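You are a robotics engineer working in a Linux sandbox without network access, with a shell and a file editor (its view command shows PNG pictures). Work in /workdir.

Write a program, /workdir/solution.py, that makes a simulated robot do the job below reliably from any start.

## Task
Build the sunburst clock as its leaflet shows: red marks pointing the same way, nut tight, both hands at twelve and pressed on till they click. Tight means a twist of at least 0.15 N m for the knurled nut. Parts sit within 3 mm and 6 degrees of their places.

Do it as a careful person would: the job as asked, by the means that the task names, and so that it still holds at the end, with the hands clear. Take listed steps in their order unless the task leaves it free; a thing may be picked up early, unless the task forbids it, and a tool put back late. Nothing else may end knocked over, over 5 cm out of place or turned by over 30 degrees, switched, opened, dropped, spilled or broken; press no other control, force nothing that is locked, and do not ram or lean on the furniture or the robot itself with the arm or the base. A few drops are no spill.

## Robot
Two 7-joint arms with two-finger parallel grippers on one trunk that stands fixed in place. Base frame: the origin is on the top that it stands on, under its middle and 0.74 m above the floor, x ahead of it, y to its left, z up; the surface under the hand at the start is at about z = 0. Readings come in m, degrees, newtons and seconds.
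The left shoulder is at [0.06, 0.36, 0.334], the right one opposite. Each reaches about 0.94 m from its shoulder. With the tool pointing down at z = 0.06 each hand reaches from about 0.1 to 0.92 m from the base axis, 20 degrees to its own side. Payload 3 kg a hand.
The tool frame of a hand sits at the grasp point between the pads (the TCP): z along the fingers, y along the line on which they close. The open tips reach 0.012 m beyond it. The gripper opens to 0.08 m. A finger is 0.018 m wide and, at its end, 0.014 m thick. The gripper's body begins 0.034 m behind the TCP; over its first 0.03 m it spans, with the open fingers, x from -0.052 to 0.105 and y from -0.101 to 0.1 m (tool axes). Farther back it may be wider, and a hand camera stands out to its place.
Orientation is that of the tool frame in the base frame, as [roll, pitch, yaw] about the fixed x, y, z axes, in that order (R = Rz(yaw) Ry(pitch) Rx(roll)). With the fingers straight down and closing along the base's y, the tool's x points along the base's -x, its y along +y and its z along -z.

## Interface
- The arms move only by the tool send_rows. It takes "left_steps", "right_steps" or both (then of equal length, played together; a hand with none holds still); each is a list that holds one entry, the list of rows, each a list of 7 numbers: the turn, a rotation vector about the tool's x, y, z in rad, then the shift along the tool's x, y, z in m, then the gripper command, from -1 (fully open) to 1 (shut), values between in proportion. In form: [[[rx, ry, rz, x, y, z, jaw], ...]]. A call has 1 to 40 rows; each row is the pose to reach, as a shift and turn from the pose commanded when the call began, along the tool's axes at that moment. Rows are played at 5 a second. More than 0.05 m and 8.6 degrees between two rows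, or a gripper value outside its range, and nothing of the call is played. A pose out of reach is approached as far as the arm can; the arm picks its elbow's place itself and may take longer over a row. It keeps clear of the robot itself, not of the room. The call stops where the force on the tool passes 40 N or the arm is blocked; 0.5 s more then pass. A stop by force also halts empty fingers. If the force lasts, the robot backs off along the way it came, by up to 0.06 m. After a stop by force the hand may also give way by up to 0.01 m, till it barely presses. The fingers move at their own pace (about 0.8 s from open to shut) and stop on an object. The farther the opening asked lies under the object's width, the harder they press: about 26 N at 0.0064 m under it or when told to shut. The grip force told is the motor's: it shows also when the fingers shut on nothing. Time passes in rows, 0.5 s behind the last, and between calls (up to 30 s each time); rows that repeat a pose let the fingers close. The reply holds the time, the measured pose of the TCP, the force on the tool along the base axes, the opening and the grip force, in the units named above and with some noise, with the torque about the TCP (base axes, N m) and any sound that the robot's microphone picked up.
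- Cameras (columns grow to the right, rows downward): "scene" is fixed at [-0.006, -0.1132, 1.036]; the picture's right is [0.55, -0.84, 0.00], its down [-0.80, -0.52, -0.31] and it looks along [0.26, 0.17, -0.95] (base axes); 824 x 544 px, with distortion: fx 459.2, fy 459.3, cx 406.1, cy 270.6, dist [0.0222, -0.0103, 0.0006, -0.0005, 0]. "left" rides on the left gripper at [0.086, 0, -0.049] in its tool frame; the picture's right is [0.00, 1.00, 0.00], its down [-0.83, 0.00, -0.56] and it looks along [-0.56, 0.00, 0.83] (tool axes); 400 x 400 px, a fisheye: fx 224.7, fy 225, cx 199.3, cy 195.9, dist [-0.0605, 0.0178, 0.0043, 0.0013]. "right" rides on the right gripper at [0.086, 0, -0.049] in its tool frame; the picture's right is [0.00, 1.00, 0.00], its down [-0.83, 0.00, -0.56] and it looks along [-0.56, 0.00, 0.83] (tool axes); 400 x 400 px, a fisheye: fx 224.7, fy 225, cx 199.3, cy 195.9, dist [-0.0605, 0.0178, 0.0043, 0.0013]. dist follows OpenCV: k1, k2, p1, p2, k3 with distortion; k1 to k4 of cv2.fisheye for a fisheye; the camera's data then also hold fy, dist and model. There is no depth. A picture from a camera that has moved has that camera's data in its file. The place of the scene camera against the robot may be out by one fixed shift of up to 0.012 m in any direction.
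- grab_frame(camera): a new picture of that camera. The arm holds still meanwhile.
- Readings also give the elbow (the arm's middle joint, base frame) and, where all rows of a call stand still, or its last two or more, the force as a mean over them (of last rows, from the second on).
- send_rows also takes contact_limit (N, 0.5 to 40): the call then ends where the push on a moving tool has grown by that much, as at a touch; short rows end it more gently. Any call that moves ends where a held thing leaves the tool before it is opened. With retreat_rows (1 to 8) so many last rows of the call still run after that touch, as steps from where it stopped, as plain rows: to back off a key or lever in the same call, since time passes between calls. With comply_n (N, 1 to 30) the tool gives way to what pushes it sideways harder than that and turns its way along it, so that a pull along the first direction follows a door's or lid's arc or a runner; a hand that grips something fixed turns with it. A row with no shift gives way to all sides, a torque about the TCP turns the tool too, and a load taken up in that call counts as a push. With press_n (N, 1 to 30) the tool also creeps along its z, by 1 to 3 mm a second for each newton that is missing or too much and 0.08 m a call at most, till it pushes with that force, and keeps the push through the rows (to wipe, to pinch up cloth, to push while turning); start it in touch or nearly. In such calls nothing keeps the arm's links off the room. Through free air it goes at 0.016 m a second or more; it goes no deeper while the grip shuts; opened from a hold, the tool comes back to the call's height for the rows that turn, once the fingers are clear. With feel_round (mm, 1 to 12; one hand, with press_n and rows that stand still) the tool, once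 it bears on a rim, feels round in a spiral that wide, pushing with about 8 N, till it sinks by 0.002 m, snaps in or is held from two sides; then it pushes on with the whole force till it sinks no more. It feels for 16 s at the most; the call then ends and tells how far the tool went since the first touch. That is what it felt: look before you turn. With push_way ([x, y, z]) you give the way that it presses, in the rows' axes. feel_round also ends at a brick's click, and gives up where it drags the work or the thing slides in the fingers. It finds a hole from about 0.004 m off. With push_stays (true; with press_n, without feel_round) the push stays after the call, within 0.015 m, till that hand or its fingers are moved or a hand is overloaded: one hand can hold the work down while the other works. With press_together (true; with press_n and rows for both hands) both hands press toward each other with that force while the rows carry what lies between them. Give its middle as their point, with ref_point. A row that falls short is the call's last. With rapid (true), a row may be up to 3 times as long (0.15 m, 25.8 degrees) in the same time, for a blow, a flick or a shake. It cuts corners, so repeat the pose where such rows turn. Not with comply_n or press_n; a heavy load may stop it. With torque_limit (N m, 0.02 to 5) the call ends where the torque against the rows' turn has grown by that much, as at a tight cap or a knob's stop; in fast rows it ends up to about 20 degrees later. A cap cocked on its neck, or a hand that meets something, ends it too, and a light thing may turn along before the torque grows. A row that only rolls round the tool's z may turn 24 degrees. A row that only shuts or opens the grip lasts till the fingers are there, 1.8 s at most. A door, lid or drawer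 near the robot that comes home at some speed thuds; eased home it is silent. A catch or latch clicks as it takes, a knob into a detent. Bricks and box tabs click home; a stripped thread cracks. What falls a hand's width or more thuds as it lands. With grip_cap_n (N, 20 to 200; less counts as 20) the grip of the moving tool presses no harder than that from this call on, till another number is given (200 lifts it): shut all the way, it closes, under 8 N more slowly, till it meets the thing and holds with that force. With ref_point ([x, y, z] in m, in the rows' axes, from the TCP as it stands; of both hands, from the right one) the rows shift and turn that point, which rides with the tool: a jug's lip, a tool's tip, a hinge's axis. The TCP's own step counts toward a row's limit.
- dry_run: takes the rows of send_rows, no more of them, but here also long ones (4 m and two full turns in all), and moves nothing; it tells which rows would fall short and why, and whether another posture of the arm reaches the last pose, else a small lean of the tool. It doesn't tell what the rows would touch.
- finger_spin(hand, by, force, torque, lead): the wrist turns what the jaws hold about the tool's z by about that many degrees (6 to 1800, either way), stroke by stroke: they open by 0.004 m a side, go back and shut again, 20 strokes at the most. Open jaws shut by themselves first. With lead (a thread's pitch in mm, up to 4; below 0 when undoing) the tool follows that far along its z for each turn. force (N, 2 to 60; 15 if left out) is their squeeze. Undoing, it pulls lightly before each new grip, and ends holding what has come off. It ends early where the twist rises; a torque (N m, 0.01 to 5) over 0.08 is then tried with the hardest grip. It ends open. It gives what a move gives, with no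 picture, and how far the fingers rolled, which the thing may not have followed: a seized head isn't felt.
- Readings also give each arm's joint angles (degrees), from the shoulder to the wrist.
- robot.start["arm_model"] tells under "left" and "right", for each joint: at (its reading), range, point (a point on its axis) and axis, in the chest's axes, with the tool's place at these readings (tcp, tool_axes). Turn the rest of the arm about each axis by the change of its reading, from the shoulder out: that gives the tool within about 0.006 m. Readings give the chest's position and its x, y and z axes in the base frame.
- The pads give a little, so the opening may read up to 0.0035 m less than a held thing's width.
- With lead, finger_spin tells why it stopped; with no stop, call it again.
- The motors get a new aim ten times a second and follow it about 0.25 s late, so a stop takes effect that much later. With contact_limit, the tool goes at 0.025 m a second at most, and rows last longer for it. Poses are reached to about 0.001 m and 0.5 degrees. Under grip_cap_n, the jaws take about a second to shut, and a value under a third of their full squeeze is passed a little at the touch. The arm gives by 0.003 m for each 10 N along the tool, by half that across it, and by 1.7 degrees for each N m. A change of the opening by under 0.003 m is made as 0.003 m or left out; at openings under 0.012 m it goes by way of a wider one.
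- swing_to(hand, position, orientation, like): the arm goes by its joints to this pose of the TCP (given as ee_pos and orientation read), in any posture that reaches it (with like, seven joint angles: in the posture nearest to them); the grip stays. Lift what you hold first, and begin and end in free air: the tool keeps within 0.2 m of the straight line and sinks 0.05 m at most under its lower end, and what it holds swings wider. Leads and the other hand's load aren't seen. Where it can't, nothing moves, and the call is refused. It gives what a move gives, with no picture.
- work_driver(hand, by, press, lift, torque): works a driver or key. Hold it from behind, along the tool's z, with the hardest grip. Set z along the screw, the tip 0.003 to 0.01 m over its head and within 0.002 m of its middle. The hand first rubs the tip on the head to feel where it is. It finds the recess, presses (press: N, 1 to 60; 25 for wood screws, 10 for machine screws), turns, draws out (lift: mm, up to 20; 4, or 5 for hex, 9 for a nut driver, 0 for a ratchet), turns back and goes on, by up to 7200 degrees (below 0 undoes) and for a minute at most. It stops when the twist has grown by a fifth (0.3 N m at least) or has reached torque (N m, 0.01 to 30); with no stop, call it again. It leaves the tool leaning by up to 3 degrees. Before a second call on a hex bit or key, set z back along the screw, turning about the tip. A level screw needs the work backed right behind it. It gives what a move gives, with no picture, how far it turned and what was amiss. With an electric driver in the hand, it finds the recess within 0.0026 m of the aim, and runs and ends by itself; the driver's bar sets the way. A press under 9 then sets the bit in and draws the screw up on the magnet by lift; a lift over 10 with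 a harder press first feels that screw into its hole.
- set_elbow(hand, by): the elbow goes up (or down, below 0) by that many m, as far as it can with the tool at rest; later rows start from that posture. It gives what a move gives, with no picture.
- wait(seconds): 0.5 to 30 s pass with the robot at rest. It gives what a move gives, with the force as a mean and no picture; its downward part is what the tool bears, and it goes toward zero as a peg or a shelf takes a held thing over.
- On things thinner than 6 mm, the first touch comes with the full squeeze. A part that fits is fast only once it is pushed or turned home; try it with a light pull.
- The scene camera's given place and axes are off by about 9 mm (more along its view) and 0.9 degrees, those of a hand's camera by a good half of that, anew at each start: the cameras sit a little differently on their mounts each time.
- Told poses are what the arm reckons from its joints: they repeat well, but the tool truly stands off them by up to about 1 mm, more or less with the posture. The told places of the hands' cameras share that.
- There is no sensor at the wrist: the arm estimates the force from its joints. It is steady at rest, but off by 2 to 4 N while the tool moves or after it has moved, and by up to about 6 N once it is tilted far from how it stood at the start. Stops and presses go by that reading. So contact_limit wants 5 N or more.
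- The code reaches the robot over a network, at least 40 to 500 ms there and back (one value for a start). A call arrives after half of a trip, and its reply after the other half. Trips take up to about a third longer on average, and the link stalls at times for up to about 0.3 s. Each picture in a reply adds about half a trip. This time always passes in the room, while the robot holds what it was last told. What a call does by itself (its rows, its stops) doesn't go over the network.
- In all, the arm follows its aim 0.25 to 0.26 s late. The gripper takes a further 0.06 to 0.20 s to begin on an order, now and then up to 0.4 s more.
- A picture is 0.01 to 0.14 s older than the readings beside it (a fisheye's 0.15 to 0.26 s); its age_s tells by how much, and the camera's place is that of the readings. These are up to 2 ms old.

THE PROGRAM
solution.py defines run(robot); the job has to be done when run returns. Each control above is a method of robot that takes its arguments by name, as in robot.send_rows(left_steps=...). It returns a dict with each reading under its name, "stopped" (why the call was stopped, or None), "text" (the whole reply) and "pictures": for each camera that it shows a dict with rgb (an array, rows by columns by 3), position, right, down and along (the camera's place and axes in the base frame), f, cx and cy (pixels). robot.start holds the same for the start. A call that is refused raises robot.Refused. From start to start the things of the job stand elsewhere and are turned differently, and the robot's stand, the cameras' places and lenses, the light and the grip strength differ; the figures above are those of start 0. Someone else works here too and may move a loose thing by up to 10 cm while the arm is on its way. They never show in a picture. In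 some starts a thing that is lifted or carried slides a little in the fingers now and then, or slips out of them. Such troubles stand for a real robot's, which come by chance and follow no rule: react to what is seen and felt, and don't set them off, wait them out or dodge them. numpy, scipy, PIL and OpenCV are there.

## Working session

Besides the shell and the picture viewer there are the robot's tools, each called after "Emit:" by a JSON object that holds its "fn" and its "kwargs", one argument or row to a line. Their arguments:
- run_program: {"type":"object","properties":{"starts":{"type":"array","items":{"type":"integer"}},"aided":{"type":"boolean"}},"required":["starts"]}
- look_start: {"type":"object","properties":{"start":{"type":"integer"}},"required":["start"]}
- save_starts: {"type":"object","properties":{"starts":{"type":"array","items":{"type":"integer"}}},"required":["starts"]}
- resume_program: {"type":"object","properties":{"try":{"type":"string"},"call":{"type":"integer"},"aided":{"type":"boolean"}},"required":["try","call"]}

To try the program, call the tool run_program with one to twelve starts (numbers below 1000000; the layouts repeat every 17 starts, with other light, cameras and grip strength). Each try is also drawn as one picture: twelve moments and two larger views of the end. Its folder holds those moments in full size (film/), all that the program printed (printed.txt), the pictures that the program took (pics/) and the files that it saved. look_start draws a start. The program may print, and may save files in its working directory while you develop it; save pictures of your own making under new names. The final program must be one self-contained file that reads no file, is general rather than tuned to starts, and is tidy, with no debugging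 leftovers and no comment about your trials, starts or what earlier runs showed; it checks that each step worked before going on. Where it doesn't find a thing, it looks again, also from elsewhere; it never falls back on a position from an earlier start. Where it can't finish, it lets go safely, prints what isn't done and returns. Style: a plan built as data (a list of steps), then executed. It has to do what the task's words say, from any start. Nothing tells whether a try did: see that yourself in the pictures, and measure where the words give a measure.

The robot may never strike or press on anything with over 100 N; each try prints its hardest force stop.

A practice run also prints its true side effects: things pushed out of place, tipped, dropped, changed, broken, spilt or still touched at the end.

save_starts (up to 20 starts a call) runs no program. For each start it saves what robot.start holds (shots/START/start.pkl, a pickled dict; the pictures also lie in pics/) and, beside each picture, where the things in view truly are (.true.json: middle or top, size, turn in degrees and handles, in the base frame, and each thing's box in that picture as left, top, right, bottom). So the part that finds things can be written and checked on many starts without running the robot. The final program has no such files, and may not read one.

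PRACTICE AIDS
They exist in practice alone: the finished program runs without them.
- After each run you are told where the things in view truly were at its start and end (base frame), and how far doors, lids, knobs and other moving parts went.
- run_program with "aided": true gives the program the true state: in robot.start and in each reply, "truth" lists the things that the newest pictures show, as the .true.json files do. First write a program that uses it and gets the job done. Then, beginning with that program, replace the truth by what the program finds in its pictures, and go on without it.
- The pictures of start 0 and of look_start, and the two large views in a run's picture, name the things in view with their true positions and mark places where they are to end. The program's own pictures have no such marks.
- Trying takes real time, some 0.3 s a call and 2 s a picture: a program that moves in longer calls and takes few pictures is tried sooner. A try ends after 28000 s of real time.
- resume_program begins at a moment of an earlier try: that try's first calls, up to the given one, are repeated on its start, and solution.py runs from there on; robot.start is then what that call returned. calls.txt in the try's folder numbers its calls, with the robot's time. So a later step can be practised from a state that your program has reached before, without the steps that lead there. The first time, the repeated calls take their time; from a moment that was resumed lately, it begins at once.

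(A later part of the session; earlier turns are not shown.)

```bash
cd /workdir && sed -n 520,1020p clock.py
```

```text
    outward = unit(np.cross(edges.tangents[pick, 1], (0, 0, 1)))
    points = edges.points[pick, 1] + outward * edges.bulge[pick, None]
    layers = list(zip(np.round(points[:, 2] / (2 * cell)) * 2 * cell + z, edges.tone[pick], edges.facing[pick]))
    radius = norm(points[:, :2], axis=1).max()
    border, size = int(radius / cell) + 2, (np.broadcast_to(extent, 2) / cell).astype(int)
    grid = np.dstack(np.meshgrid(*(c + np.arange(-n - border, n + border + 1) * cell
                                   for c, n in zip(centre, size)), indexing="ij"))
    evidence = {}
    for layer in set(layers):
        votes, voters = sum(edge_evidence(view, grid, *layer) for view in views)
        evidence[layer] = votes / np.maximum(voters, 1) ** 0.75
    best, best_heading = np.full(2 * size + 1, -np.inf), np.zeros(2 * size + 1)
    for angle in np.arange(*(headings or (0, 360 / shape.symmetry)), np.degrees(2 * cell / radius)):
        cells = np.round(spun(points[:, :2], angle) / cell).astype(int) + border
        ways = (spun(outward[:, :2], angle) @ ROSE.T).argmax(1)
        score = np.zeros(best.shape, np.float32)
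        for layer, (i, j), way in zip(layers, cells, ways):
            score += evidence[layer][way, i:i + best.shape[0], j:j + best.shape[1]]
        best_heading[score > best] = angle
        best = np.maximum(best, score)
    grid = grid[border:-border, border:-border]
    peaks = np.argwhere((best > 0) & (best == cv2.dilate(best, np.ones((9, 9)))) & vacant(grid))
    peaks = peaks[np.argsort(-best[tuple(peaks.T)])][:count]
    return [shift(*grid[i, j], z) @ turn("z", best_heading[i, j]) for i, j in peaks]


# ---------------------------------------------------------------- the arms' build

# Modified DH rows (a, d, alpha) of the right arm; the left arm is its mirror image.
LINKS = [(0, 0.333, 0), (0, 0, -90), (0, 0.316, 90), (0.0825, 0, 90),
         (-0.0825, 0.384, -90), (0, 0, 90), (0.088, 0, 90)]
LINK_STARTS = [shift(a) @ turn("x", alpha) @ shift(z=d) for a, d, alpha in LINKS]
JOINT_SIGN = np.array([1, 1, 1, -1, 1, -1, 1])
JOINT_ZERO = np.array([0, 0, 0, 0, 0, 180, 45])
JOINT_RANGE = np.array([[-164, 164], [-99, 99], [-164, 164], [6, 174],
                        [-164, 164], [-33, 179], [-209, 119]])
FLANGE = shift(z=0.2072) @ turn("z", 135)
MIRROR = {"right": np.eye(4), "left": np.diag([1.0, -1, 1, 1])}
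ROOT = {side: MIRROR[side] @ shift(0.06, -0.36, 0.001) for side in SIDES}
TIP = 0.012
TOOL = 8

# Balls that cover an arm: link (8 is the tool), centre in that link's frame, radius.
ARM = np.array([
    *[(0, .006, .007, z, .0603) for z in (.068, .1, .127)], (0, -.072, 0, .05, .065),
    (1, 0, 0, -.17, .056), (1, 0, 0, -.12, .056), (1, 0, -.04, -.06, .056),
    (1, 0, -.03, 0, .058), (1, 0, -.075, 0, .056),
    (2, 0, 0, .03, .058), (2, 0, 0, .075, .056), (2, 0, -.06, .04, .056),
    (2, 0, -.12, 0, .056), (2, 0, -.17, 0, .056),
    (3, 0, 0, -.1, .057), (3, .04, .03, -.04, .055), (3, .08, .06, 0, .054),
    (4, 0, 0, .06, .054), (4, -.04, .03, .03, .054), (4, -.08, .095, 0, .057),
    (5, 0, 0, -.22, .057), (5, 0, .045, -.18, .045), (5, 0, .075, -.13, .035),
    (5, 0, .085, -.07, .035), (5, 0, .08, 0, .05), (5, 0, .03, 0, .05),
    (6, 0, 0, .009, .05), (6, .045, 0, 0, .047), (6, .088, .04, 0, .045), (6, .088, 0, 0, .045),
    (7, 0, 0, .07, .045), (7, .04, .04, .085, .03)])
GRIPPER_BODY = np.array([*[(TOOL, 0, y, z, .029) for y in (-.074, -.037, 0, .037, .074) for z in (-.063, -.085)],
                         (TOOL, -.028, 0, -.07, .024), (TOOL, .085, 0, -.07, .02)])
NO_LOAD = np.zeros((0, 5))


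def guarded(gap):
    """The balls of an arm and its gripper that the robot's own guard keeps apart."""
    ends = [(TOOL, 0, way * y, z, radius) for way in (1, -1)
            for y, z, radius in ((.0835, -.045, .0203), (.0817, -.079, .0208), (gap / 2 + .007, .005, .0126))]
    return np.vstack([ARM, ends, (TOOL, -.0126, 0, -.0593, .043), (TOOL, .0835, 0, -.07, .0254)])


BALL_LINK = guarded(0.0)[:, 0].astype(int)
# How much room that guard wants round each ball.
GUARD = np.where(BALL_LINK == 0, 0.031, 0.023)
SELF_PAIRS = np.array([(a, b) for a, b in product(range(len(BALL_LINK)), repeat=2)
                       if (BALL_LINK[a] <= 2 and BALL_LINK[b] >= 5)
                       or (BALL_LINK[a] == 5 and BALL_LINK[b] == TOOL)]).T
# The trunk between the arms: its pole, its bracket and its foot.
TRUNK = np.array([*[(0.013 - 0.235 * z, 0, z, 0.022) for z in np.arange(0.14, 1.0, 0.025)],
                  *[(x, 0, 0.12, 0.032) for x in (-0.09, -0.05, -0.01, 0.035)],
                  (-0.01, 0, 0.025, 0.058), (-0.01, 0, 0.065, 0.058)])


def link(joint, degrees):
    angle = np.radians(JOINT_SIGN[joint] * np.asarray(degrees, float) + JOINT_ZERO[joint])
    spin = np.zeros(angle.shape + (4, 4))
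    spin[..., 0, 0] = spin[..., 1, 1] = np.cos(angle)
    spin[..., 1, 0], spin[..., 0, 1] = np.sin(angle), -np.sin(angle)
    spin[..., 2, 2] = spin[..., 3, 3] = 1
    return LINK_STARTS[joint] @ spin


def link_frames(side, postures):
    """The frames of the base, the seven links and the tool, for each posture."""
    postures = np.asarray(postures, float)
    frames = [np.broadcast_to(ROOT[side], postures.shape[:-1] + (4, 4))]
    for joint in range(7):
        frames.append(frames[-1] @ link(joint, postures[..., joint]))
    frames.append(frames[-1] @ FLANGE @ MIRROR[side])
    return np.stack(frames, -3)


def tool_of(side, postures):
    return link_frames(side, postures)[..., TOOL, :, :]


def ball_centres(frames, balls):
    owners = frames[..., balls[:, 0].astype(int), :3, :]
    return np.einsum("...ij,...j->...i", owners[..., :3], balls[:, 1:4]) + owners[..., 3]


def range_left(postures):
    return np.minimum(postures - JOINT_RANGE[:, 0], JOINT_RANGE[:, 1] - postures)


def postures_for(side, tool):
    """The postures that put the tool at this pose, sampled along the last joint."""
    q7 = np.arange(*JOINT_RANGE[6], 2.0)
    wrist = inv(ROOT[side]) @ tool @ MIRROR[side] @ inv(FLANGE) @ inv(link(6, q7))
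    reach = np.array([0, 0, LINKS[0][1]]) - wrist[:, :3, 3]
    upper, offset, fore = LINKS[2][1], LINKS[3][0], LINKS[4][1]
    a, b = np.hypot(upper, offset), np.hypot(fore, offset)
    bend = (a * a + b * b - (reach ** 2).sum(1)) / (2 * a * b)
    q4 = 180 - np.degrees(np.arccos(np.clip(bend, -1, 1))
                          - np.arctan2(offset, upper) - np.arctan2(offset, fore))
    in_forearm = inv(link(3, q4) @ link(4, 0 * q7))[:, :3] @ [0, 0, -upper, 1]
    in_wrist = np.einsum("nij,ni->nj", wrist[:, :3, :3], reach)
    cone = in_forearm[:, 2] / np.hypot(in_wrist[:, 0], in_wrist[:, 1])
    found = []
    for wrist_way, shoulder_way in product((1, -1), repeat=2):
        q6 = np.arctan2(in_wrist[:, 0], in_wrist[:, 1]) + wrist_way * np.arccos(np.clip(cone, -1, 1))
        q6 = 90 + wrap(90 - np.degrees(q6))
        turned = np.einsum("nij,nj->ni", link(5, q6)[:, :3, :3], in_wrist)
        q5 = wrap(np.degrees(np.arctan2(in_forearm[:, 1], in_forearm[:, 0])
                             - np.arctan2(turned[:, 1], turned[:, 0])))
        axes = shoulder_way * (wrist @ inv(link(3, q4) @ link(4, q5) @ link(5, q6)))
        q1 = np.degrees(np.arctan2(axes[:, 1, 2], axes[:, 0, 2]))
        q2 = shoulder_way * np.degrees(np.arccos(np.clip(shoulder_way * axes[:, 2, 2], -1, 1)))
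        q3 = np.degrees(np.arctan2(axes[:, 2, 1], -axes[:, 2, 0]))
        found.append(np.stack([q1, q2, q3, q4, q5, q6, q7], 1)[(abs(bend) < 1) & (abs(cone) < 1)])
    found = np.vstack(found)
    return found[range_left(found).min(1) > 0] if len(found) else found


def follow(side, postures, tool):
    """The postures after moving the tool to a pose nearby with the least joint motion."""
    handed = JOINT_SIGN * MIRROR[side][1, 1]
    for _ in range(3):
        frames = link_frames(side, postures)
        now = frames[:, TOOL]
        axes = frames[:, 1:8, :3, 2] * handed[:, None]
        levers = now[:, None, :3, 3] - frames[:, 1:8, :3, 3]
        rates = np.concatenate([np.cross(axes, levers), axes], 2)
        error = np.c_[tool[:3, 3] - now[:, :3, 3],
                      Rotation.from_matrix(tool[:3, :3] @ now[:, :3, :3].transpose(0, 2, 1)).as_rotvec()]
        weights = np.linalg.solve(rates.transpose(0, 2, 1) @ rates + 1e-6 * np.eye(6), error[..., None])
        postures = postures + np.degrees(rates @ weights)[..., 0]
    return postures


def distances(points, balls):
    """From each point to the nearest of these balls (x, y, z, radius)."""
    squares = (points ** 2).sum(-1)[..., None] - 2 * points @ balls[:, :3].T + (balls[:, :3] ** 2).sum(1)
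    return (np.sqrt(np.maximum(squares, 0)) - balls[:, 3]).min(-1)


def followed(side, posture, goal):
    """The posture after a straight move of the tool."""
    for stop in between(tool_of(side, posture), goal, 0.04):
        posture = follow(side, posture[None], stop)[0]
    return posture


def between(start, goal, step, swivel=8.0):
    """Poses on the straight way from start (left out) to goal."""
    spin = untwist(inv(start) @ goal)[3:]
    way = goal[:3, 3] - start[:3, 3]
    count = int(np.ceil(max(norm(way) / step, np.degrees(norm(spin)) / swivel, 1)))
    return [pose(start[:3, 3] + way * k / count,
                 start[:3, :3] @ Rotation.from_rotvec(spin * k / count).as_matrix())
            for k in range(1, count + 1)]


# ---------------------------------------------------------------- keeping clear

MARGIN = 0.006
TRAVEL_HEIGHT = 0.062
WALL_BEHIND_LEAFLET = 0.21
CLUTTER_HEIGHT = 0.085
# The table ends so far to the right of the leaflet's middle; furniture may stand beyond it.
TABLE_END, FURNITURE_HEIGHT = 0.6, 0.24
HOVER = 0.06
BASES = np.vstack([np.c_[carry(ROOT[side], ARM[:, 1:4]), ARM[:, 4] + GUARD[0]][ARM[:, 0] == 0] for side in SIDES])


def hand_fits(tool, gap, margin=MARGIN):
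    """Whether the gripper alone has room beside the arms' bases and the trunk."""
    hand = guarded(gap)[BALL_LINK == TOOL]
    return (distances(carry(tool, hand[:, 1:4]), np.vstack([BASES, TRUNK])) - hand[:, 4]).min() > margin


def lifted(frame, by=HOVER):
    return shift(z=by) @ frame


def raised(tool, gap, by=HOVER):
    """The tool so much higher: straight above, or back along its fingers where a base is in the way."""
    if all(hand_fits(lifted(tool, z), gap, 2 * MARGIN) for z in (HOVER / 2, HOVER)):
        return lifted(tool, by)
    return tool @ shift(z=by / tool[2, 2])


class Room:
    """What the arms have to keep clear of: each other, the trunk, the leaflet, the table's load."""

    def __init__(self):
        self.postures = {}
        self.leaflet = None
        self.clock = None
        self.clutter = None

    @contextmanager
    def supposing(self, side, posture):
        """For planning: takes one arm to stand in this posture."""
        actual, self.postures[side] = self.postures[side], posture
        yield
        self.postures[side] = actual

    def clearance(self, side, postures, gap, load=NO_LOAD, floor=0.0):
        """The smallest free space in each posture; the load's balls have to stay above the floor."""
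        frames = link_frames(side, postures)
        return np.minimum(self.from_robot(side, frames, gap, load), self.from_things(frames, load, floor))

    def from_robot(self, side, frames, gap, load):
        balls, other = np.vstack([guarded(gap), load]), SIDES[1 - SIDES.index(side)]
        centres, radii = ball_centres(frames, balls), balls[:, 4]
        a, b = SELF_PAIRS
        own = norm(centres[:, a] - centres[:, b], axis=2) - radii[a] - radii[b] - GUARD[a]
        other_balls = guarded(0.04)
        other_arm = np.c_[ball_centres(link_frames(other, self.postures[other]), other_balls), other_balls[:, 4] + GUARD]
        moving = balls[:, 0] >= 2
        rest = distances(centres[:, moving], np.vstack([TRUNK, other_arm])) - radii[moving]
        return np.minimum(own.min(1), rest.min(1))

    def from_things(self, frames, load, floor):
        balls = np.vstack([ARM[ARM[:, 0] >= 2], GRIPPER_BODY, load])
        centres, is_load = ball_centres(frames, balls), np.arange(len(balls)) >= len(balls) - len(load)
        z = centres[..., 2]
        gaps = [z - np.where(is_load, floor - MARGIN, np.where(balls[:, 0] <= 4, 0.2, max(floor - MARGIN, 0.004)))]
        ahead = np.maximum(z - LEAFLET_HEIGHT, 0.38 - centres[..., 0])
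        if self.leaflet is None:
            gaps.append(ahead)
        else:
            x, y, _ = np.moveaxis(carry(inv(self.leaflet), centres), -1, 0)
            slope = np.radians(LEAFLET_SLOPE)
            ahead = np.maximum(z * np.cos(slope) - x * np.sin(slope), z - LEAFLET_HEIGHT)
            gaps.append(np.maximum(ahead, abs(y) - LEAFLET_WIDTH / 2) - 0.006)
            gaps += [WALL_BEHIND_LEAFLET - x, np.maximum(z - FURNITURE_HEIGHT, y + TABLE_END)]
        if self.clutter is not None:
            # Beyond the rays lies another kit, with a leaflet of its own.
            beyond = carry(inv(self.clutter), centres)[..., 0]
            gaps += [np.maximum(z - CLUTTER_HEIGHT, -beyond), np.maximum(ahead, 0.09 - beyond)]
        if self.clock is not None:
            off_axis = norm(centres[..., :2] - self.clock[:2, 3], axis=2)
            for radius, height in ((0.155, 0.023), (0.06, 0.036), (0.004, 0.053)):
                gaps.append(np.where(is_load, 1.0, np.maximum(off_axis - radius, z - height)))
        return (np.min(gaps, 0) - balls[:, 4]).min(1)

    def best_posture(self, side, tools, near, gap, load=NO_LOAD):
        """Cost and posture at the last of these poses, from which rows lead back through the others."""
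        if not all(hand_fits(tool, gap) for tool in tools):
            return np.inf, None
        postures = postures_for(side, tools[0])
        cost = np.zeros(len(postures))
        for tool in [tools[0], *(stop for a, b in zip(tools, tools[1:]) for stop in between(a, b, 0.035, 15.0))]:
            if not len(postures):
                break
            before, postures = postures, follow(side, postures, tool)
            frames, jump = link_frames(side, postures), abs(postures - before).max(1)
            space = self.clearance(side, postures, gap, load)
            keep = (space > MARGIN) & (range_left(postures).min(1) > 2) & (jump < 40)
            keep &= norm(frames[:, TOOL, :3, 3] - tool[:3, 3], axis=1) < 0.5 * MM
            postures, space, jump, elbow = postures[keep], space[keep], jump[keep], frames[keep, 4, 2, 3]
            strain = (2 * np.exp(-range_left(postures) / 7).sum(1) + 3 * np.exp(-space / 0.015)
                      + 30 * np.maximum(0.62 - elbow, 0) ** 2 + (postures[:, 4] / 120) ** 2
                      + (np.maximum(jump - 16, 0) / 8) ** 2)
            cost = np.maximum(cost[keep], strain)
        if not len(postures):
            return np.inf, None
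        cost = cost + ((postures[:, [0, 2]] - [20, 10]) ** 2).sum(1) / 110 ** 2 + norm(postures - near, axis=1) / 500
        return cost.min(), postures[cost.argmin()]

    def passable(self, side, route, gap, load):
        """Whether the joints can go straight from posture to posture, at a safe height."""
        steps = np.vstack([np.linspace(a, b, 2 + int(abs(b - a).max() / 3)) for a, b in zip(route, route[1:])])
        spaces = self.clearance(side, steps, gap, load, TRAVEL_HEIGHT)
        from_start, from_goal = (abs(steps - steps[end]).max(1) for end in (0, -1))
        needed = np.minimum(np.minimum(spaces[0] + from_start * 4e-4, spaces[-1] + from_goal * 4e-4) - 0.002, 0.018)
        return bool((spaces > needed).all() and tool_of(side, steps)[:, 2, 2].max() < -0.45)

    def route(self, side, goal, gap, load, chance, roundabout=False):
        """Postures that lead to the goal, or None."""
        start = self.postures[side]
        if self.from_robot(side, link_frames(side, goal[None]), gap, NO_LOAD)[0] < 0:
            return None

        def moved(posture, x, z):
            there = followed(side, posture, shift(x, 0, z) @ tool_of(side, posture))
            return np.clip(there, *(JOINT_RANGE + [3, -3]).T)

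        def detours():
            middle = (start + goal) / 2
            if not roundabout:
                yield []
                for way in ((0, 0.04), (0, 0.1), (0, 0.18), (-0.12, 0.1), (-0.25, 0.1)):
                    yield [moved(middle, *way)]
                    yield [moved(start, *way), moved(goal, *way)]
            for spread in np.linspace(8, 45, 400):
                aside = chance.normal(0, spread, 7) * [1, 0.4, 1, 0.6, 0.6, 0.6, 1.5]
                ends = np.clip([start + aside, middle + aside, goal + aside], *(JOINT_RANGE + [8, -8]).T)
                yield [ends[1]]
                yield [ends[0], ends[2]]

        for stops in detours():
            if self.passable(side, [start, *stops, goal], gap, load):
                return [*stops, goal]
        return None


# ---------------------------------------------------------------- one arm

OPEN = 0.08
GIVE = 0.3 * MM
TOUCH = 6.0
LONGEST_SWING = np.array([50, 40, 50, 40, 90, 50, 170])
# Out of the way to the side, with the shoulder's bulges turned different ways.
PARKED = np.array([[-50.0, -25, 0, 130, 0, 75, -45], [5, -25, -55, 122, -20, 70, -45],
                   [45, -20, -95, 112, -20, 62, -45], [-100, -15, 35, 125, 9, 68, -45]])


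class Arm:
    """One arm with its gripper and camera. Its poses are kept in the frame of that camera's data."""

    def __init__(self, robot, side, room):
        self.robot, self.side, self.room = robot, side, room
        self.mount = Mount()
        self.chance = np.random.default_rng(0)
        self.offsets = []
        self.jaw = OPEN
        self.held, self.held_gap = None, 0.0
        self.clicked = False
        self.read(robot.start)

    def read(self, reply, aim=None):
        """Takes in a reply. The pose last aimed at is kept for as long as the tool follows it."""
        name = self.side + "_"
        self.reading = np.array(reply[name + "ee_pos"])
        self.tool = pose(self.reading + (np.mean(self.offsets[-8:], 0) if self.offsets else 0),
                         Rotation.from_euler("xyz", reply[name + "orientation"], degrees=True).as_matrix())
        self.aim = aim if aim is not None and self.at(aim) and not reply["stopped"] else self.tool
        self.gap = reply[name + "finger_gap"]
        self.force = np.array(reply[name + "force"])
        self.room.postures[self.side] = np.array(reply[name + "joint angles"])
        self.reply = reply
        self.clicked |= any(line.startswith("heard") and ("snap" in line or "click" in line)
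                            for line in reply["text"].splitlines())
        return reply

    def at(self, goal, within=1.1 * MM):
        return norm(self.tool[:3, 3] - goal[:3, 3]) < within and angle_of(inv(self.tool) @ goal) < within / MM

    @property
    def posture(self):
        return self.room.postures[self.side]

    def load(self):
        """Balls round the fingers and what they hold."""
        balls = [(TOOL, 0, way * (self.gap / 2 + 0.008), z, r)
                 for way in (1, -1) for z, r in ((0.002, 0.011), (-0.02, 0.016))]
        if self.held is not None:
            balls += [(TOOL, *point, 0.004) for point in carry(self.held.pose, self.held.shape.corners)]
        return np.array(balls)

    def look(self):
        self.rows([np.eye(4)])
        picture = self.robot.grab_frame(camera=self.side)["pictures"][self.side]
        view = View(picture, self.mount, self.gap, self.held)
        self.offsets.append(view.tool[:3, 3] - self.reading)
        self.tool = view.tool
        return view

    def rows(self, steps, gaps=None, **options):
        """Plays steps that are given in the tool's frame; returns why they were stopped, or None."""
        rows = [[*map(float, untwist(step)[[3, 4, 5, 0, 1, 2]]), float(np.clip(1 - 2 * gap / OPEN, -1, 1))]
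                for step, gap in zip(steps, gaps or [self.jaw] * len(steps))]
        try:
            reply = self.robot.send_rows(**{self.side + "_steps": [rows]}, **options)
        except self.robot.Refused as refusal:
            raise Setback(f"the {self.side} arm refused a move ({refusal})")
        return self.read(reply, None if "press_n" in options else self.aim @ steps[-1])["stopped"]

    def glide(self, goal, step=0.025, **options):
        """Moves the tool straight toward the goal; returns why it stopped, or None."""
        stops = between(self.aim, goal, step)
        for first in range(0, len(stops), 40):
            stopped = self.rows([inv(self.aim) @ stop for stop in stops[first:first + 40]], **options)
            if stopped:
                return stopped
        return None

    def move(self, goal, step=0.025, **options):
        """A straight move through free air."""
        for _ in range(3):
            stopped = self.glide(goal, step, **options)
            if self.at(goal):
                return
        if not self.at(goal, 2.5 * MM):
            raise Setback(f"the {self.side} arm did not get there ({stopped or 'out of reach'})")

    def centre(self, goal):
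        """A short move, trimmed till the tool is closely in line with the goal."""
        self.move(goal, 0.002)
        for _ in range(6):
            if apart(self.tool, goal) > 0.3 * MM:
                self.aim = shift(*0.6 * (self.tool - goal)[:2, 3]) @ self.aim
                self.glide(goal)

    def rise(self, by, step=0.025):
        return self.glide(shift(z=by) @ self.aim, step)

    def sink(self, goal):
        """Goes down toward the goal, and stays just clear of whatever it meets on the way."""
        if self.glide(goal, 0.7 * MM, contact_limit=TOUCH):
            self.rise(0.5 * MM)

    def withdraw(self):
        """Rises out of whatever the fingers are among."""
        lowest = (carry(self.tool, self.load()[:, 1:4])[:, 2] - self.load()[:, 4]).min()
        if lowest < TRAVEL_HEIGHT:
            self.glide(raised(self.aim, self.gap, TRAVEL_HEIGHT + 0.005 - lowest), 0.012)

    def press(self, force, steps=(np.eye(4),) * 4, **options):
        """Pushes straight down with this force while the steps are played."""
        return self.rows(steps, press_n=force, push_way=(-self.tool[2, :3]).tolist(), **options)

    def ease(self):
        """Takes back the push that is left after pressing."""
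        self.rise(np.clip(self.force[2], 0, 40) * GIVE)

    def set_jaw(self, gap):
        self.jaw = gap
        self.rows([np.eye(4)] * 3)

    def route(self, goal, roundabout=False):
        return self.room.route(self.side, goal, self.gap, self.load(), self.chance, roundabout)

    def swing(self, goal):
        """Takes the arm by its joints to a posture, on a way that keeps clear of everything."""
        if self.jaw == 0 and self.held is None:
            raise Setback(f"the {self.side} hand has not let go")
        for attempt in range(4):
            route = self.route(goal, attempt > 0)
            if route is None:
                break
            try:
                for start, end in zip([self.posture, *route], route):
                    for posture in np.linspace(start, end, 2 + int((abs(end - start) / LONGEST_SWING).max()))[1:]:
                        self.hop(posture)
                return
            except self.robot.Refused:
                continue
        raise Setback(f"the {self.side} arm found no free way")

    def hop(self, posture, halvings=3):
        """One swing; with a load, the robot may accept it only in shorter pieces."""
        tool = tool_of(self.side, posture)
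        try:
            reply = self.read(self.robot.swing_to(
                hand=self.side, position=tool[:3, 3].tolist(), like=posture.tolist(),
                orientation=Rotation.from_matrix(tool[:3, :3]).as_euler("xyz", degrees=True).tolist()))
        except self.robot.Refused:
            if not halvings:
                raise
            self.hop((self.posture + posture) / 2, halvings - 1)
            return self.hop(posture, halvings - 1)
        if reply["stopped"]:
            raise Setback(f"the {self.side} arm was stopped ({reply['stopped']})")

    def swing_to(self, tool):
        _, posture = self.room.best_posture(self.side, [tool], self.posture, self.gap, self.load())
        if posture is None:
            raise Setback(f"the {self.side} arm cannot stand there")
        self.swing(posture)

    def park(self, posture=PARKED[0]):
        if abs(self.posture - posture)[:6].max() > 12:
            self.swing(np.r_[posture[:6], np.clip(self.posture[6], -140, 50)])


# ---------------------------------------------------------------- what lies where

TABLE_MIDDLE, TABLE_EXTENT = (0.3, -0.08), (0.36, 0.68)
# Camera places (x, y to the arm's own side, z) and tilts from which the table is seen.
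LOOKOUTS = [((0.32, 0.10, 0.40), 10), ((0.17, 0.15, 0.37), 20), ((0.32, 0.42, 0.40), 20)]
# Distance, yaw and tilt of the views of the back that calibrate a camera, with spares.
```

```bash
cd /workdir && cat src/f_bench.py
```

```text
# ---------------------------------------------------------------- what lies where

TABLE_MIDDLE, TABLE_EXTENT = (0.3, -0.08), (0.36, 0.68)
# Camera places (x, y to the arm's own side, z) and tilts from which the table is seen.
LOOKOUTS = [((0.32, 0.10, 0.40), 10), ((0.17, 0.15, 0.37), 20), ((0.32, 0.42, 0.40), 20)]
# Distance, yaw and tilt of the views of the back that calibrate a camera, with spares.
CALIBRATION_VIEWS = [(0.24, -20, 30), (0.17, -20, 0), (0.16, 70, 15), (0.15, 150, 0),
                     (0.2, 30, 20), (0.19, 110, 10), (0.2, -70, 10), (0.22, 0, 0), (0.22, 90, 0)]
KIT = {DIAL: 1, NUT: 1, MINUTE_HAND: 1, HOUR_HAND: 1, BROWN_RAY: 3, TEAL_RAY: 3}
# The heights at which a loose part may lie: on the rays' rest, on the rays there, and on the clock.
REST_HEIGHT, ON_RAYS, ON_CLOCK = 0.01, 0.018, (0.028, 0.038, 0.048)
# The ways in which a fallen part may be propped up on something.
PROPS = [np.eye(4), *(turn("z", way) @ turn("y", angle) @ turn("z", -way)
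                      for way, angle in product(range(0, 360, 90), (8, 20)))]
SEARCH_PLACES = list(product((0.42, 0.18), (-0.25, 0.25, -0.5, 0.0, 0.5)))


def on_table(shape):
    return (0.0, REST_HEIGHT) if shape in RAYS else (0.0,)


def lying(thing):
    """The pose of a loose part: flat, unless it is clearly propped up."""
    return thing.pose if lean(thing.pose) > 2.5 else thing.flat


def is_astray(thing):
    """Whether a loose part lies aslant or on top of something."""
    return lean(thing.pose) > 2.5 or thing.pose[2, 3] > on_table(thing.shape)[-1] + 0.003


def best_of(things):
    return max(things, key=lambda thing: thing.quality, default=None)


def refit_propped(thing, views):
    """Where a part fits poorly as lying flat, a clearly better fit that has it propped up, if there is one."""
    if thing.quality > 0.7:
        return thing
    fits = [fit(thing.shape, views, lifted(thing.flat, 0.003) @ prop, leeway(6, 8, 8, 5), 12) for prop in PROPS]
    return best_of([thing, *(other for other in fits if other.quality > max(thing.quality + 0.2, 0.7)
                             and -0.003 < carry(other.pose, thing.shape.corners)[:, 2].min() < 0.055)])


def share_found(thing, pieces):
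    """How much of these pieces of its outline was found, or None if too few were in sight."""
    found = np.concatenate([m.found[pieces[m.pieces]] for m in thing.matches])
    return found.mean() if len(found) >= 5 else None


def is_back(back, heading_known):
    """Whether a fit agrees with the back's rings, its spokes and its red mark."""
    spokes, mark = share_found(back, BACK.edges.bulge > 0), share_found(back, BACK.edges.tone == "red")
    return back.quality > 0.5 and (spokes or 0) > 0.5 and (heading_known if mark is None else mark > 0.4)


class Bench:
    """The arms, and what their cameras have found out about the table."""

    def __init__(self, robot):
        self.room = Room()
        self.arms = {side: Arm(robot, side, self.room) for side in SIDES}
        self.back = None
        self.mounted = []
        self.loose = []
        self.last_seen = {}
        self.misses = []
        self.kit_places, self.ray_places = [], []
        self.rest = self.rest_home = None

    def other(self, arm):
        return self.arms[SIDES[1 - SIDES.index(arm.side)]]

    def make_way(self, arm, posture=PARKED[0]):
        """Parks the other arm; this one steps aside first if it stands in the way of that."""
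        try:
            self.other(arm).park(posture)
        except Setback:
            arm.park()
            self.other(arm).park(posture)

    def set_back(self, where):
        self.back = self.room.clock = where

    def on_rest(self, thing):
        if self.rest is None:
            return False
        x, y, z = (inv(self.rest) @ thing.pose)[:3, 3]
        return abs(x) < 0.03 and abs(y) < 0.14 and z > REST_HEIGHT / 2

    def set_rest(self, where):
        """Takes the rays' rest to stand there, with all that lies on it."""
        for thing in filter(self.on_rest, self.loose):
            thing.pose = where @ inv(self.rest) @ thing.pose
        self.rest = where

    def clock(self, back):
        """The parts that are on the back, where they are when it lies at this pose."""
        return [Thing(part.shape, back @ part.pose) for part in self.mounted]

    def covers(self, view, back):
        held = [Thing(view.held.shape, view.tool @ view.held.pose)] if view.held else []
        return self.clock(back) + held

    def fit_back(self, views, guess, spread, reach):
        return fit(BACK, views, guess, spread, reach, self.covers)

    def seek_back(self, view):
        """The back, wherever it lies in this picture, or None."""
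        if self.back is None:
            guesses = search(BACK, [view], TABLE_MIDDLE, TABLE_EXTENT, 0.0, 0.004, 3)
        else:
            way = heading(self.back)
            guesses = search(BACK, [view], self.back[:2, 3], 0.13, 0.0, 0.003, 3, (way - 28, way + 28))
        spread = leeway(4, 1.5, 0.3, 2) if view.mount.calibrated else leeway(8, 8, 1, 3)
        nearest = best_of(self.fit_back([view], guess, spread, 8) for guess in guesses)
        if nearest is None:
            return None
        for angle in (0, 60, -60, 120, -120, 180):
            back = self.fit_back([view], nearest.pose @ turn("z", angle), spread, 3)
            if is_back(back, self.back is not None and not angle):
                return back
        return None

    def see_back(self, arm, view):
        """Brings the back's pose up to date; False if the arm had to go and look for it."""
        back = self.fit_back([view], self.back, leeway(2, 1, 0.3, 1), 6)
        back = back if is_back(back, True) else self.seek_back(view)
        if back:
            self.set_back(back.pose)
            return True
        arm.withdraw()
        for view in chain(self.views_of(arm, self.back[:3, 3], 0.28), self.lookouts(arm)):
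            back = self.seek_back(view)
            if back:
                self.set_back(back.pose)
                return False
        raise Setback("the clock back is out of sight")

    def views_of(self, arm, place, distance):
        """Pictures of a place from the sides that the arm gets to."""
        self.make_way(arm)
        for yaw in (0, 90, -90, 45, -45, 180):
            for tilt in (15, 35):
                try:
                    arm.swing_to(camera_on(place, distance, yaw, tilt))
                except Setback:
                    continue
                yield arm.look()
                break

    def lookouts(self, arm, places=LOOKOUTS):
        """Takes a picture from each of these places that the arm gets to."""
        self.make_way(arm)
        for (x, y, z), tilt in places:
            try:
                arm.swing_to(camera_at((x, y if arm.side == "left" else -y, z), 0, tilt))
            except Setback:
                continue
            yield arm.look()

    def find_back_and_leaflet(self):
        for arm in self.arms.values():
            for view in self.lookouts(arm):
                if self.room.leaflet is None:
                    guesses = search(LEAFLET, [view], (0.52, -0.1), (0.2, 0.36), 0.0, 0.004, 1, (-25, 25))
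                    leaflets = [fit(LEAFLET, [view], guess, leeway(10, 6, 1, 3), 8) for guess in guesses]
                    if leaflets and leaflets[0].quality > 0.75:
                        self.room.leaflet = level(leaflets[0].pose, 0.0)
                back = self.seek_back(view)
                if back:
                    self.set_back(level(back.pose, 0.0))
                if self.back is not None and self.room.leaflet is not None:
                    return
        if self.back is None:
            raise Setback("the clock back was not found")

    def calibrate(self, arm):
        """Learns how the arm's camera sits, from views of the back."""
        self.make_way(arm)
        views, backs = [], []
        for distance, yaw, tilt in CALIBRATION_VIEWS * 2:
            try:
                arm.swing_to(camera_on(carry(self.back, (0, 0, 0.018)), distance,
                                       -yaw if arm.side == "left" else yaw, tilt))
            except Setback:
                continue
            view = arm.look()
            back = self.seek_back(view)
            if back is None:
                continue
            if apart(back.pose, self.back) > 0.03:
                views, backs = [], []
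            self.set_back(level(back.pose, 0.0))
            views, backs = views[-3:] + [view], backs[-3:] + [back]
            if len(views) == 4:
                error, where, worst = calibrate(views, backs)
                if worst < 0.7:
                    arm.mount.error, arm.mount.calibrated = error, True
                    backs = [self.fit_back([view], where, leeway(1, 1, 0.3, 0.3), 2) for view in views]
                    arm.mount.error, where, _ = calibrate(views, backs)
                    return self.set_back(where)
        raise Setback(f"the {arm.side} camera could not be calibrated")

    def vacant(self, places, keep_off=0.11, z=0.0):
        """Where a part that is not yet known could lie at height z, at least keep_off from the clock's axis."""
        off_axis = norm(places - self.back[:2, 3], axis=-1)
        vacant = (keep_off <= off_axis) & (off_axis < 0.6)
        for x, y, radius in ((0.05, 0.36, 0.08), (0.05, -0.36, 0.08), (-0.01, 0, 0.06)):
            vacant &= norm(places - (x, y), axis=-1) > radius
        if self.room.leaflet is not None:
            x, y = np.moveaxis((places - self.room.leaflet[:2, 3]) @ self.room.leaflet[:2, :2], -1, 0)
            vacant &= (x < np.where(abs(y) > LEAFLET_WIDTH / 2, 0.12, 0.0)) & (y > 0.1 - TABLE_END)
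        for thing in self.loose if z < ON_RAYS else ():
            outline = carry(thing.pose, thing.shape.corners)[:, :2]
            for corner in np.linspace(outline, outline.mean(0), 6).reshape(-1, 2):
                vacant &= norm(places - corner, axis=-1) > 0.012
        return vacant

    def missing(self, shape):
        return KIT[shape.part] - sum(thing.shape.part is shape.part for thing in self.loose + self.mounted)

    def is_known(self, thing):
        return any(norm((other.pose - thing.pose)[:3, 3]) < 0.005 for other in self.loose + self.clock(self.back))

    def credit(self, thing):
        """The quality of a fit, less if little of the part was in sight or if it was missed there before."""
        in_sight = sum(len(m.found) for m in thing.matches) / len(thing.shape.edges.bulge)
        misses = sum(miss.shape is thing.shape and apart(miss.pose, thing.pose) < 0.015 for miss in self.misses)
        return thing.quality * min(2.2 * in_sight / len(thing.matches) ** 0.5, 1) - 0.12 * misses

    def candidates(self, shape, views, heights, centre=TABLE_MIDDLE, extent=TABLE_EXTENT):
        """What looks like such a part, upright or not, and is not yet known; the likeliest first."""
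        def vacant(places):
            free = self.vacant(places, 0.0 if z > REST_HEIGHT else 0.065 if self.kit_places else 0.11, z)
            for other in self.loose + self.clock(self.back):
                if other.shape is shape:
                    free &= norm(places - other.pose[:2, 3], axis=-1) > 0.015
            return free

        things, cell = [], 0.003 if shape is DIAL else 0.002
        for z, form in product(heights, [shape, *(shape.upsets if shape in self.last_seen else ())]):
            guesses = search(form, views, centre, extent, z, cell, 4 * self.missing(shape) + 2, vacant=vacant)
            things += [fit(form, views, guess, leeway(3, 0.5, 0.3, 6), 3) for guess in guesses]
        return sorted((thing for thing in things if not self.is_known(thing)), key=self.credit, reverse=True)

    def adopt(self, things, least):
        """Notes the likeliest of these as loose parts; False if none of them has enough credit."""
        count = len(self.loose)
        for thing in sorted(things, key=self.credit, reverse=True):
            has_place = self.vacant(thing.pose[:2, 3], 0.0) or thing.quality > 0.8
            if self.credit(thing) > least and self.missing(thing.shape) and has_place and not self.is_known(thing):
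                self.loose.append(Thing(thing.shape, lying(thing)))
        return len(self.loose) > count

    def seek_near(self, shape, place):
        """Looks closely round a place for a missing part; False if none is there."""
        on_clock = norm(place - self.back[:2, 3]) < 0.2
        heights = on_table(shape) + (ON_RAYS,) * int(on_clock or shape in RAYS) + ON_CLOCK * int(on_clock)
        for arm in sorted(self.arms.values(), key=lambda arm: abs(ROOT[arm.side][1, 3] - place[1])):
            views = list(islice(self.views_of(arm, np.r_[place, 0.0], 0.25), 2))
            if views:
                back = on_clock and self.seek_back(views[-1])
                if back:
                    self.set_back(back.pose)
                things = self.candidates(shape, views, heights, place, 0.15)
                if self.adopt([refit_propped(thing, views) for thing in things[:4]], 0.5):
                    return True
        return False

    def look_for(self, shape):
        """Finds a missing part: where it was last seen, where it seems to be from afar, or anywhere else."""
        def places():
            if shape in self.last_seen:
                yield self.last_seen[shape][:2, 3]
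            views = [view for arm in self.arms.values() for view in self.lookouts(arm)]
            yield from (thing.pose[:2, 3] for thing in self.candidates(shape, views, on_table(shape))[:3])
            yield from np.array([self.back[:2, 3], *SEARCH_PLACES])

        if not any(self.seek_near(shape, place) for place in places()):
            raise Setback(f"no {shape.name} was found")

    def forget(self, thing):
        """Notes that a loose part was not to be had where it was taken to be."""
        self.loose.remove(thing)
        self.misses.append(thing)
        self.last_seen[thing.shape.part] = thing.pose

    def survey(self, step):
        """Finds the back and the leaflet, calibrates both cameras, and finds the loose parts."""
        for arm in self.arms.values():
            arm.rise(max(0.36 - arm.tool[2, 3], 0.01), 0.04)
        self.find_back_and_leaflet()
        views = []
        for arm in self.arms.values():
            if not arm.mount.calibrated:
                self.calibrate(arm)
            views += self.lookouts(arm)
        self.loose = []
        for shapes in ([DIAL], [NUT], HANDS, RAYS):
            self.adopt([thing for shape in shapes for thing in self.candidates(shape, views, on_table(shape)[-1:])], 0.4)
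        self.kit_places = [thing.pose[:2, 3] for thing in self.loose if thing.shape not in RAYS]
        rays = [thing.pose for thing in self.loose if thing.shape in RAYS]
        if rays:
            self.rest = self.rest_home = level(np.median(rays, 0), 0.0)
            self.ray_places = [inv(self.rest) @ ray for ray in rays]
            self.room.clutter = self.rest @ shift(0.095)
```

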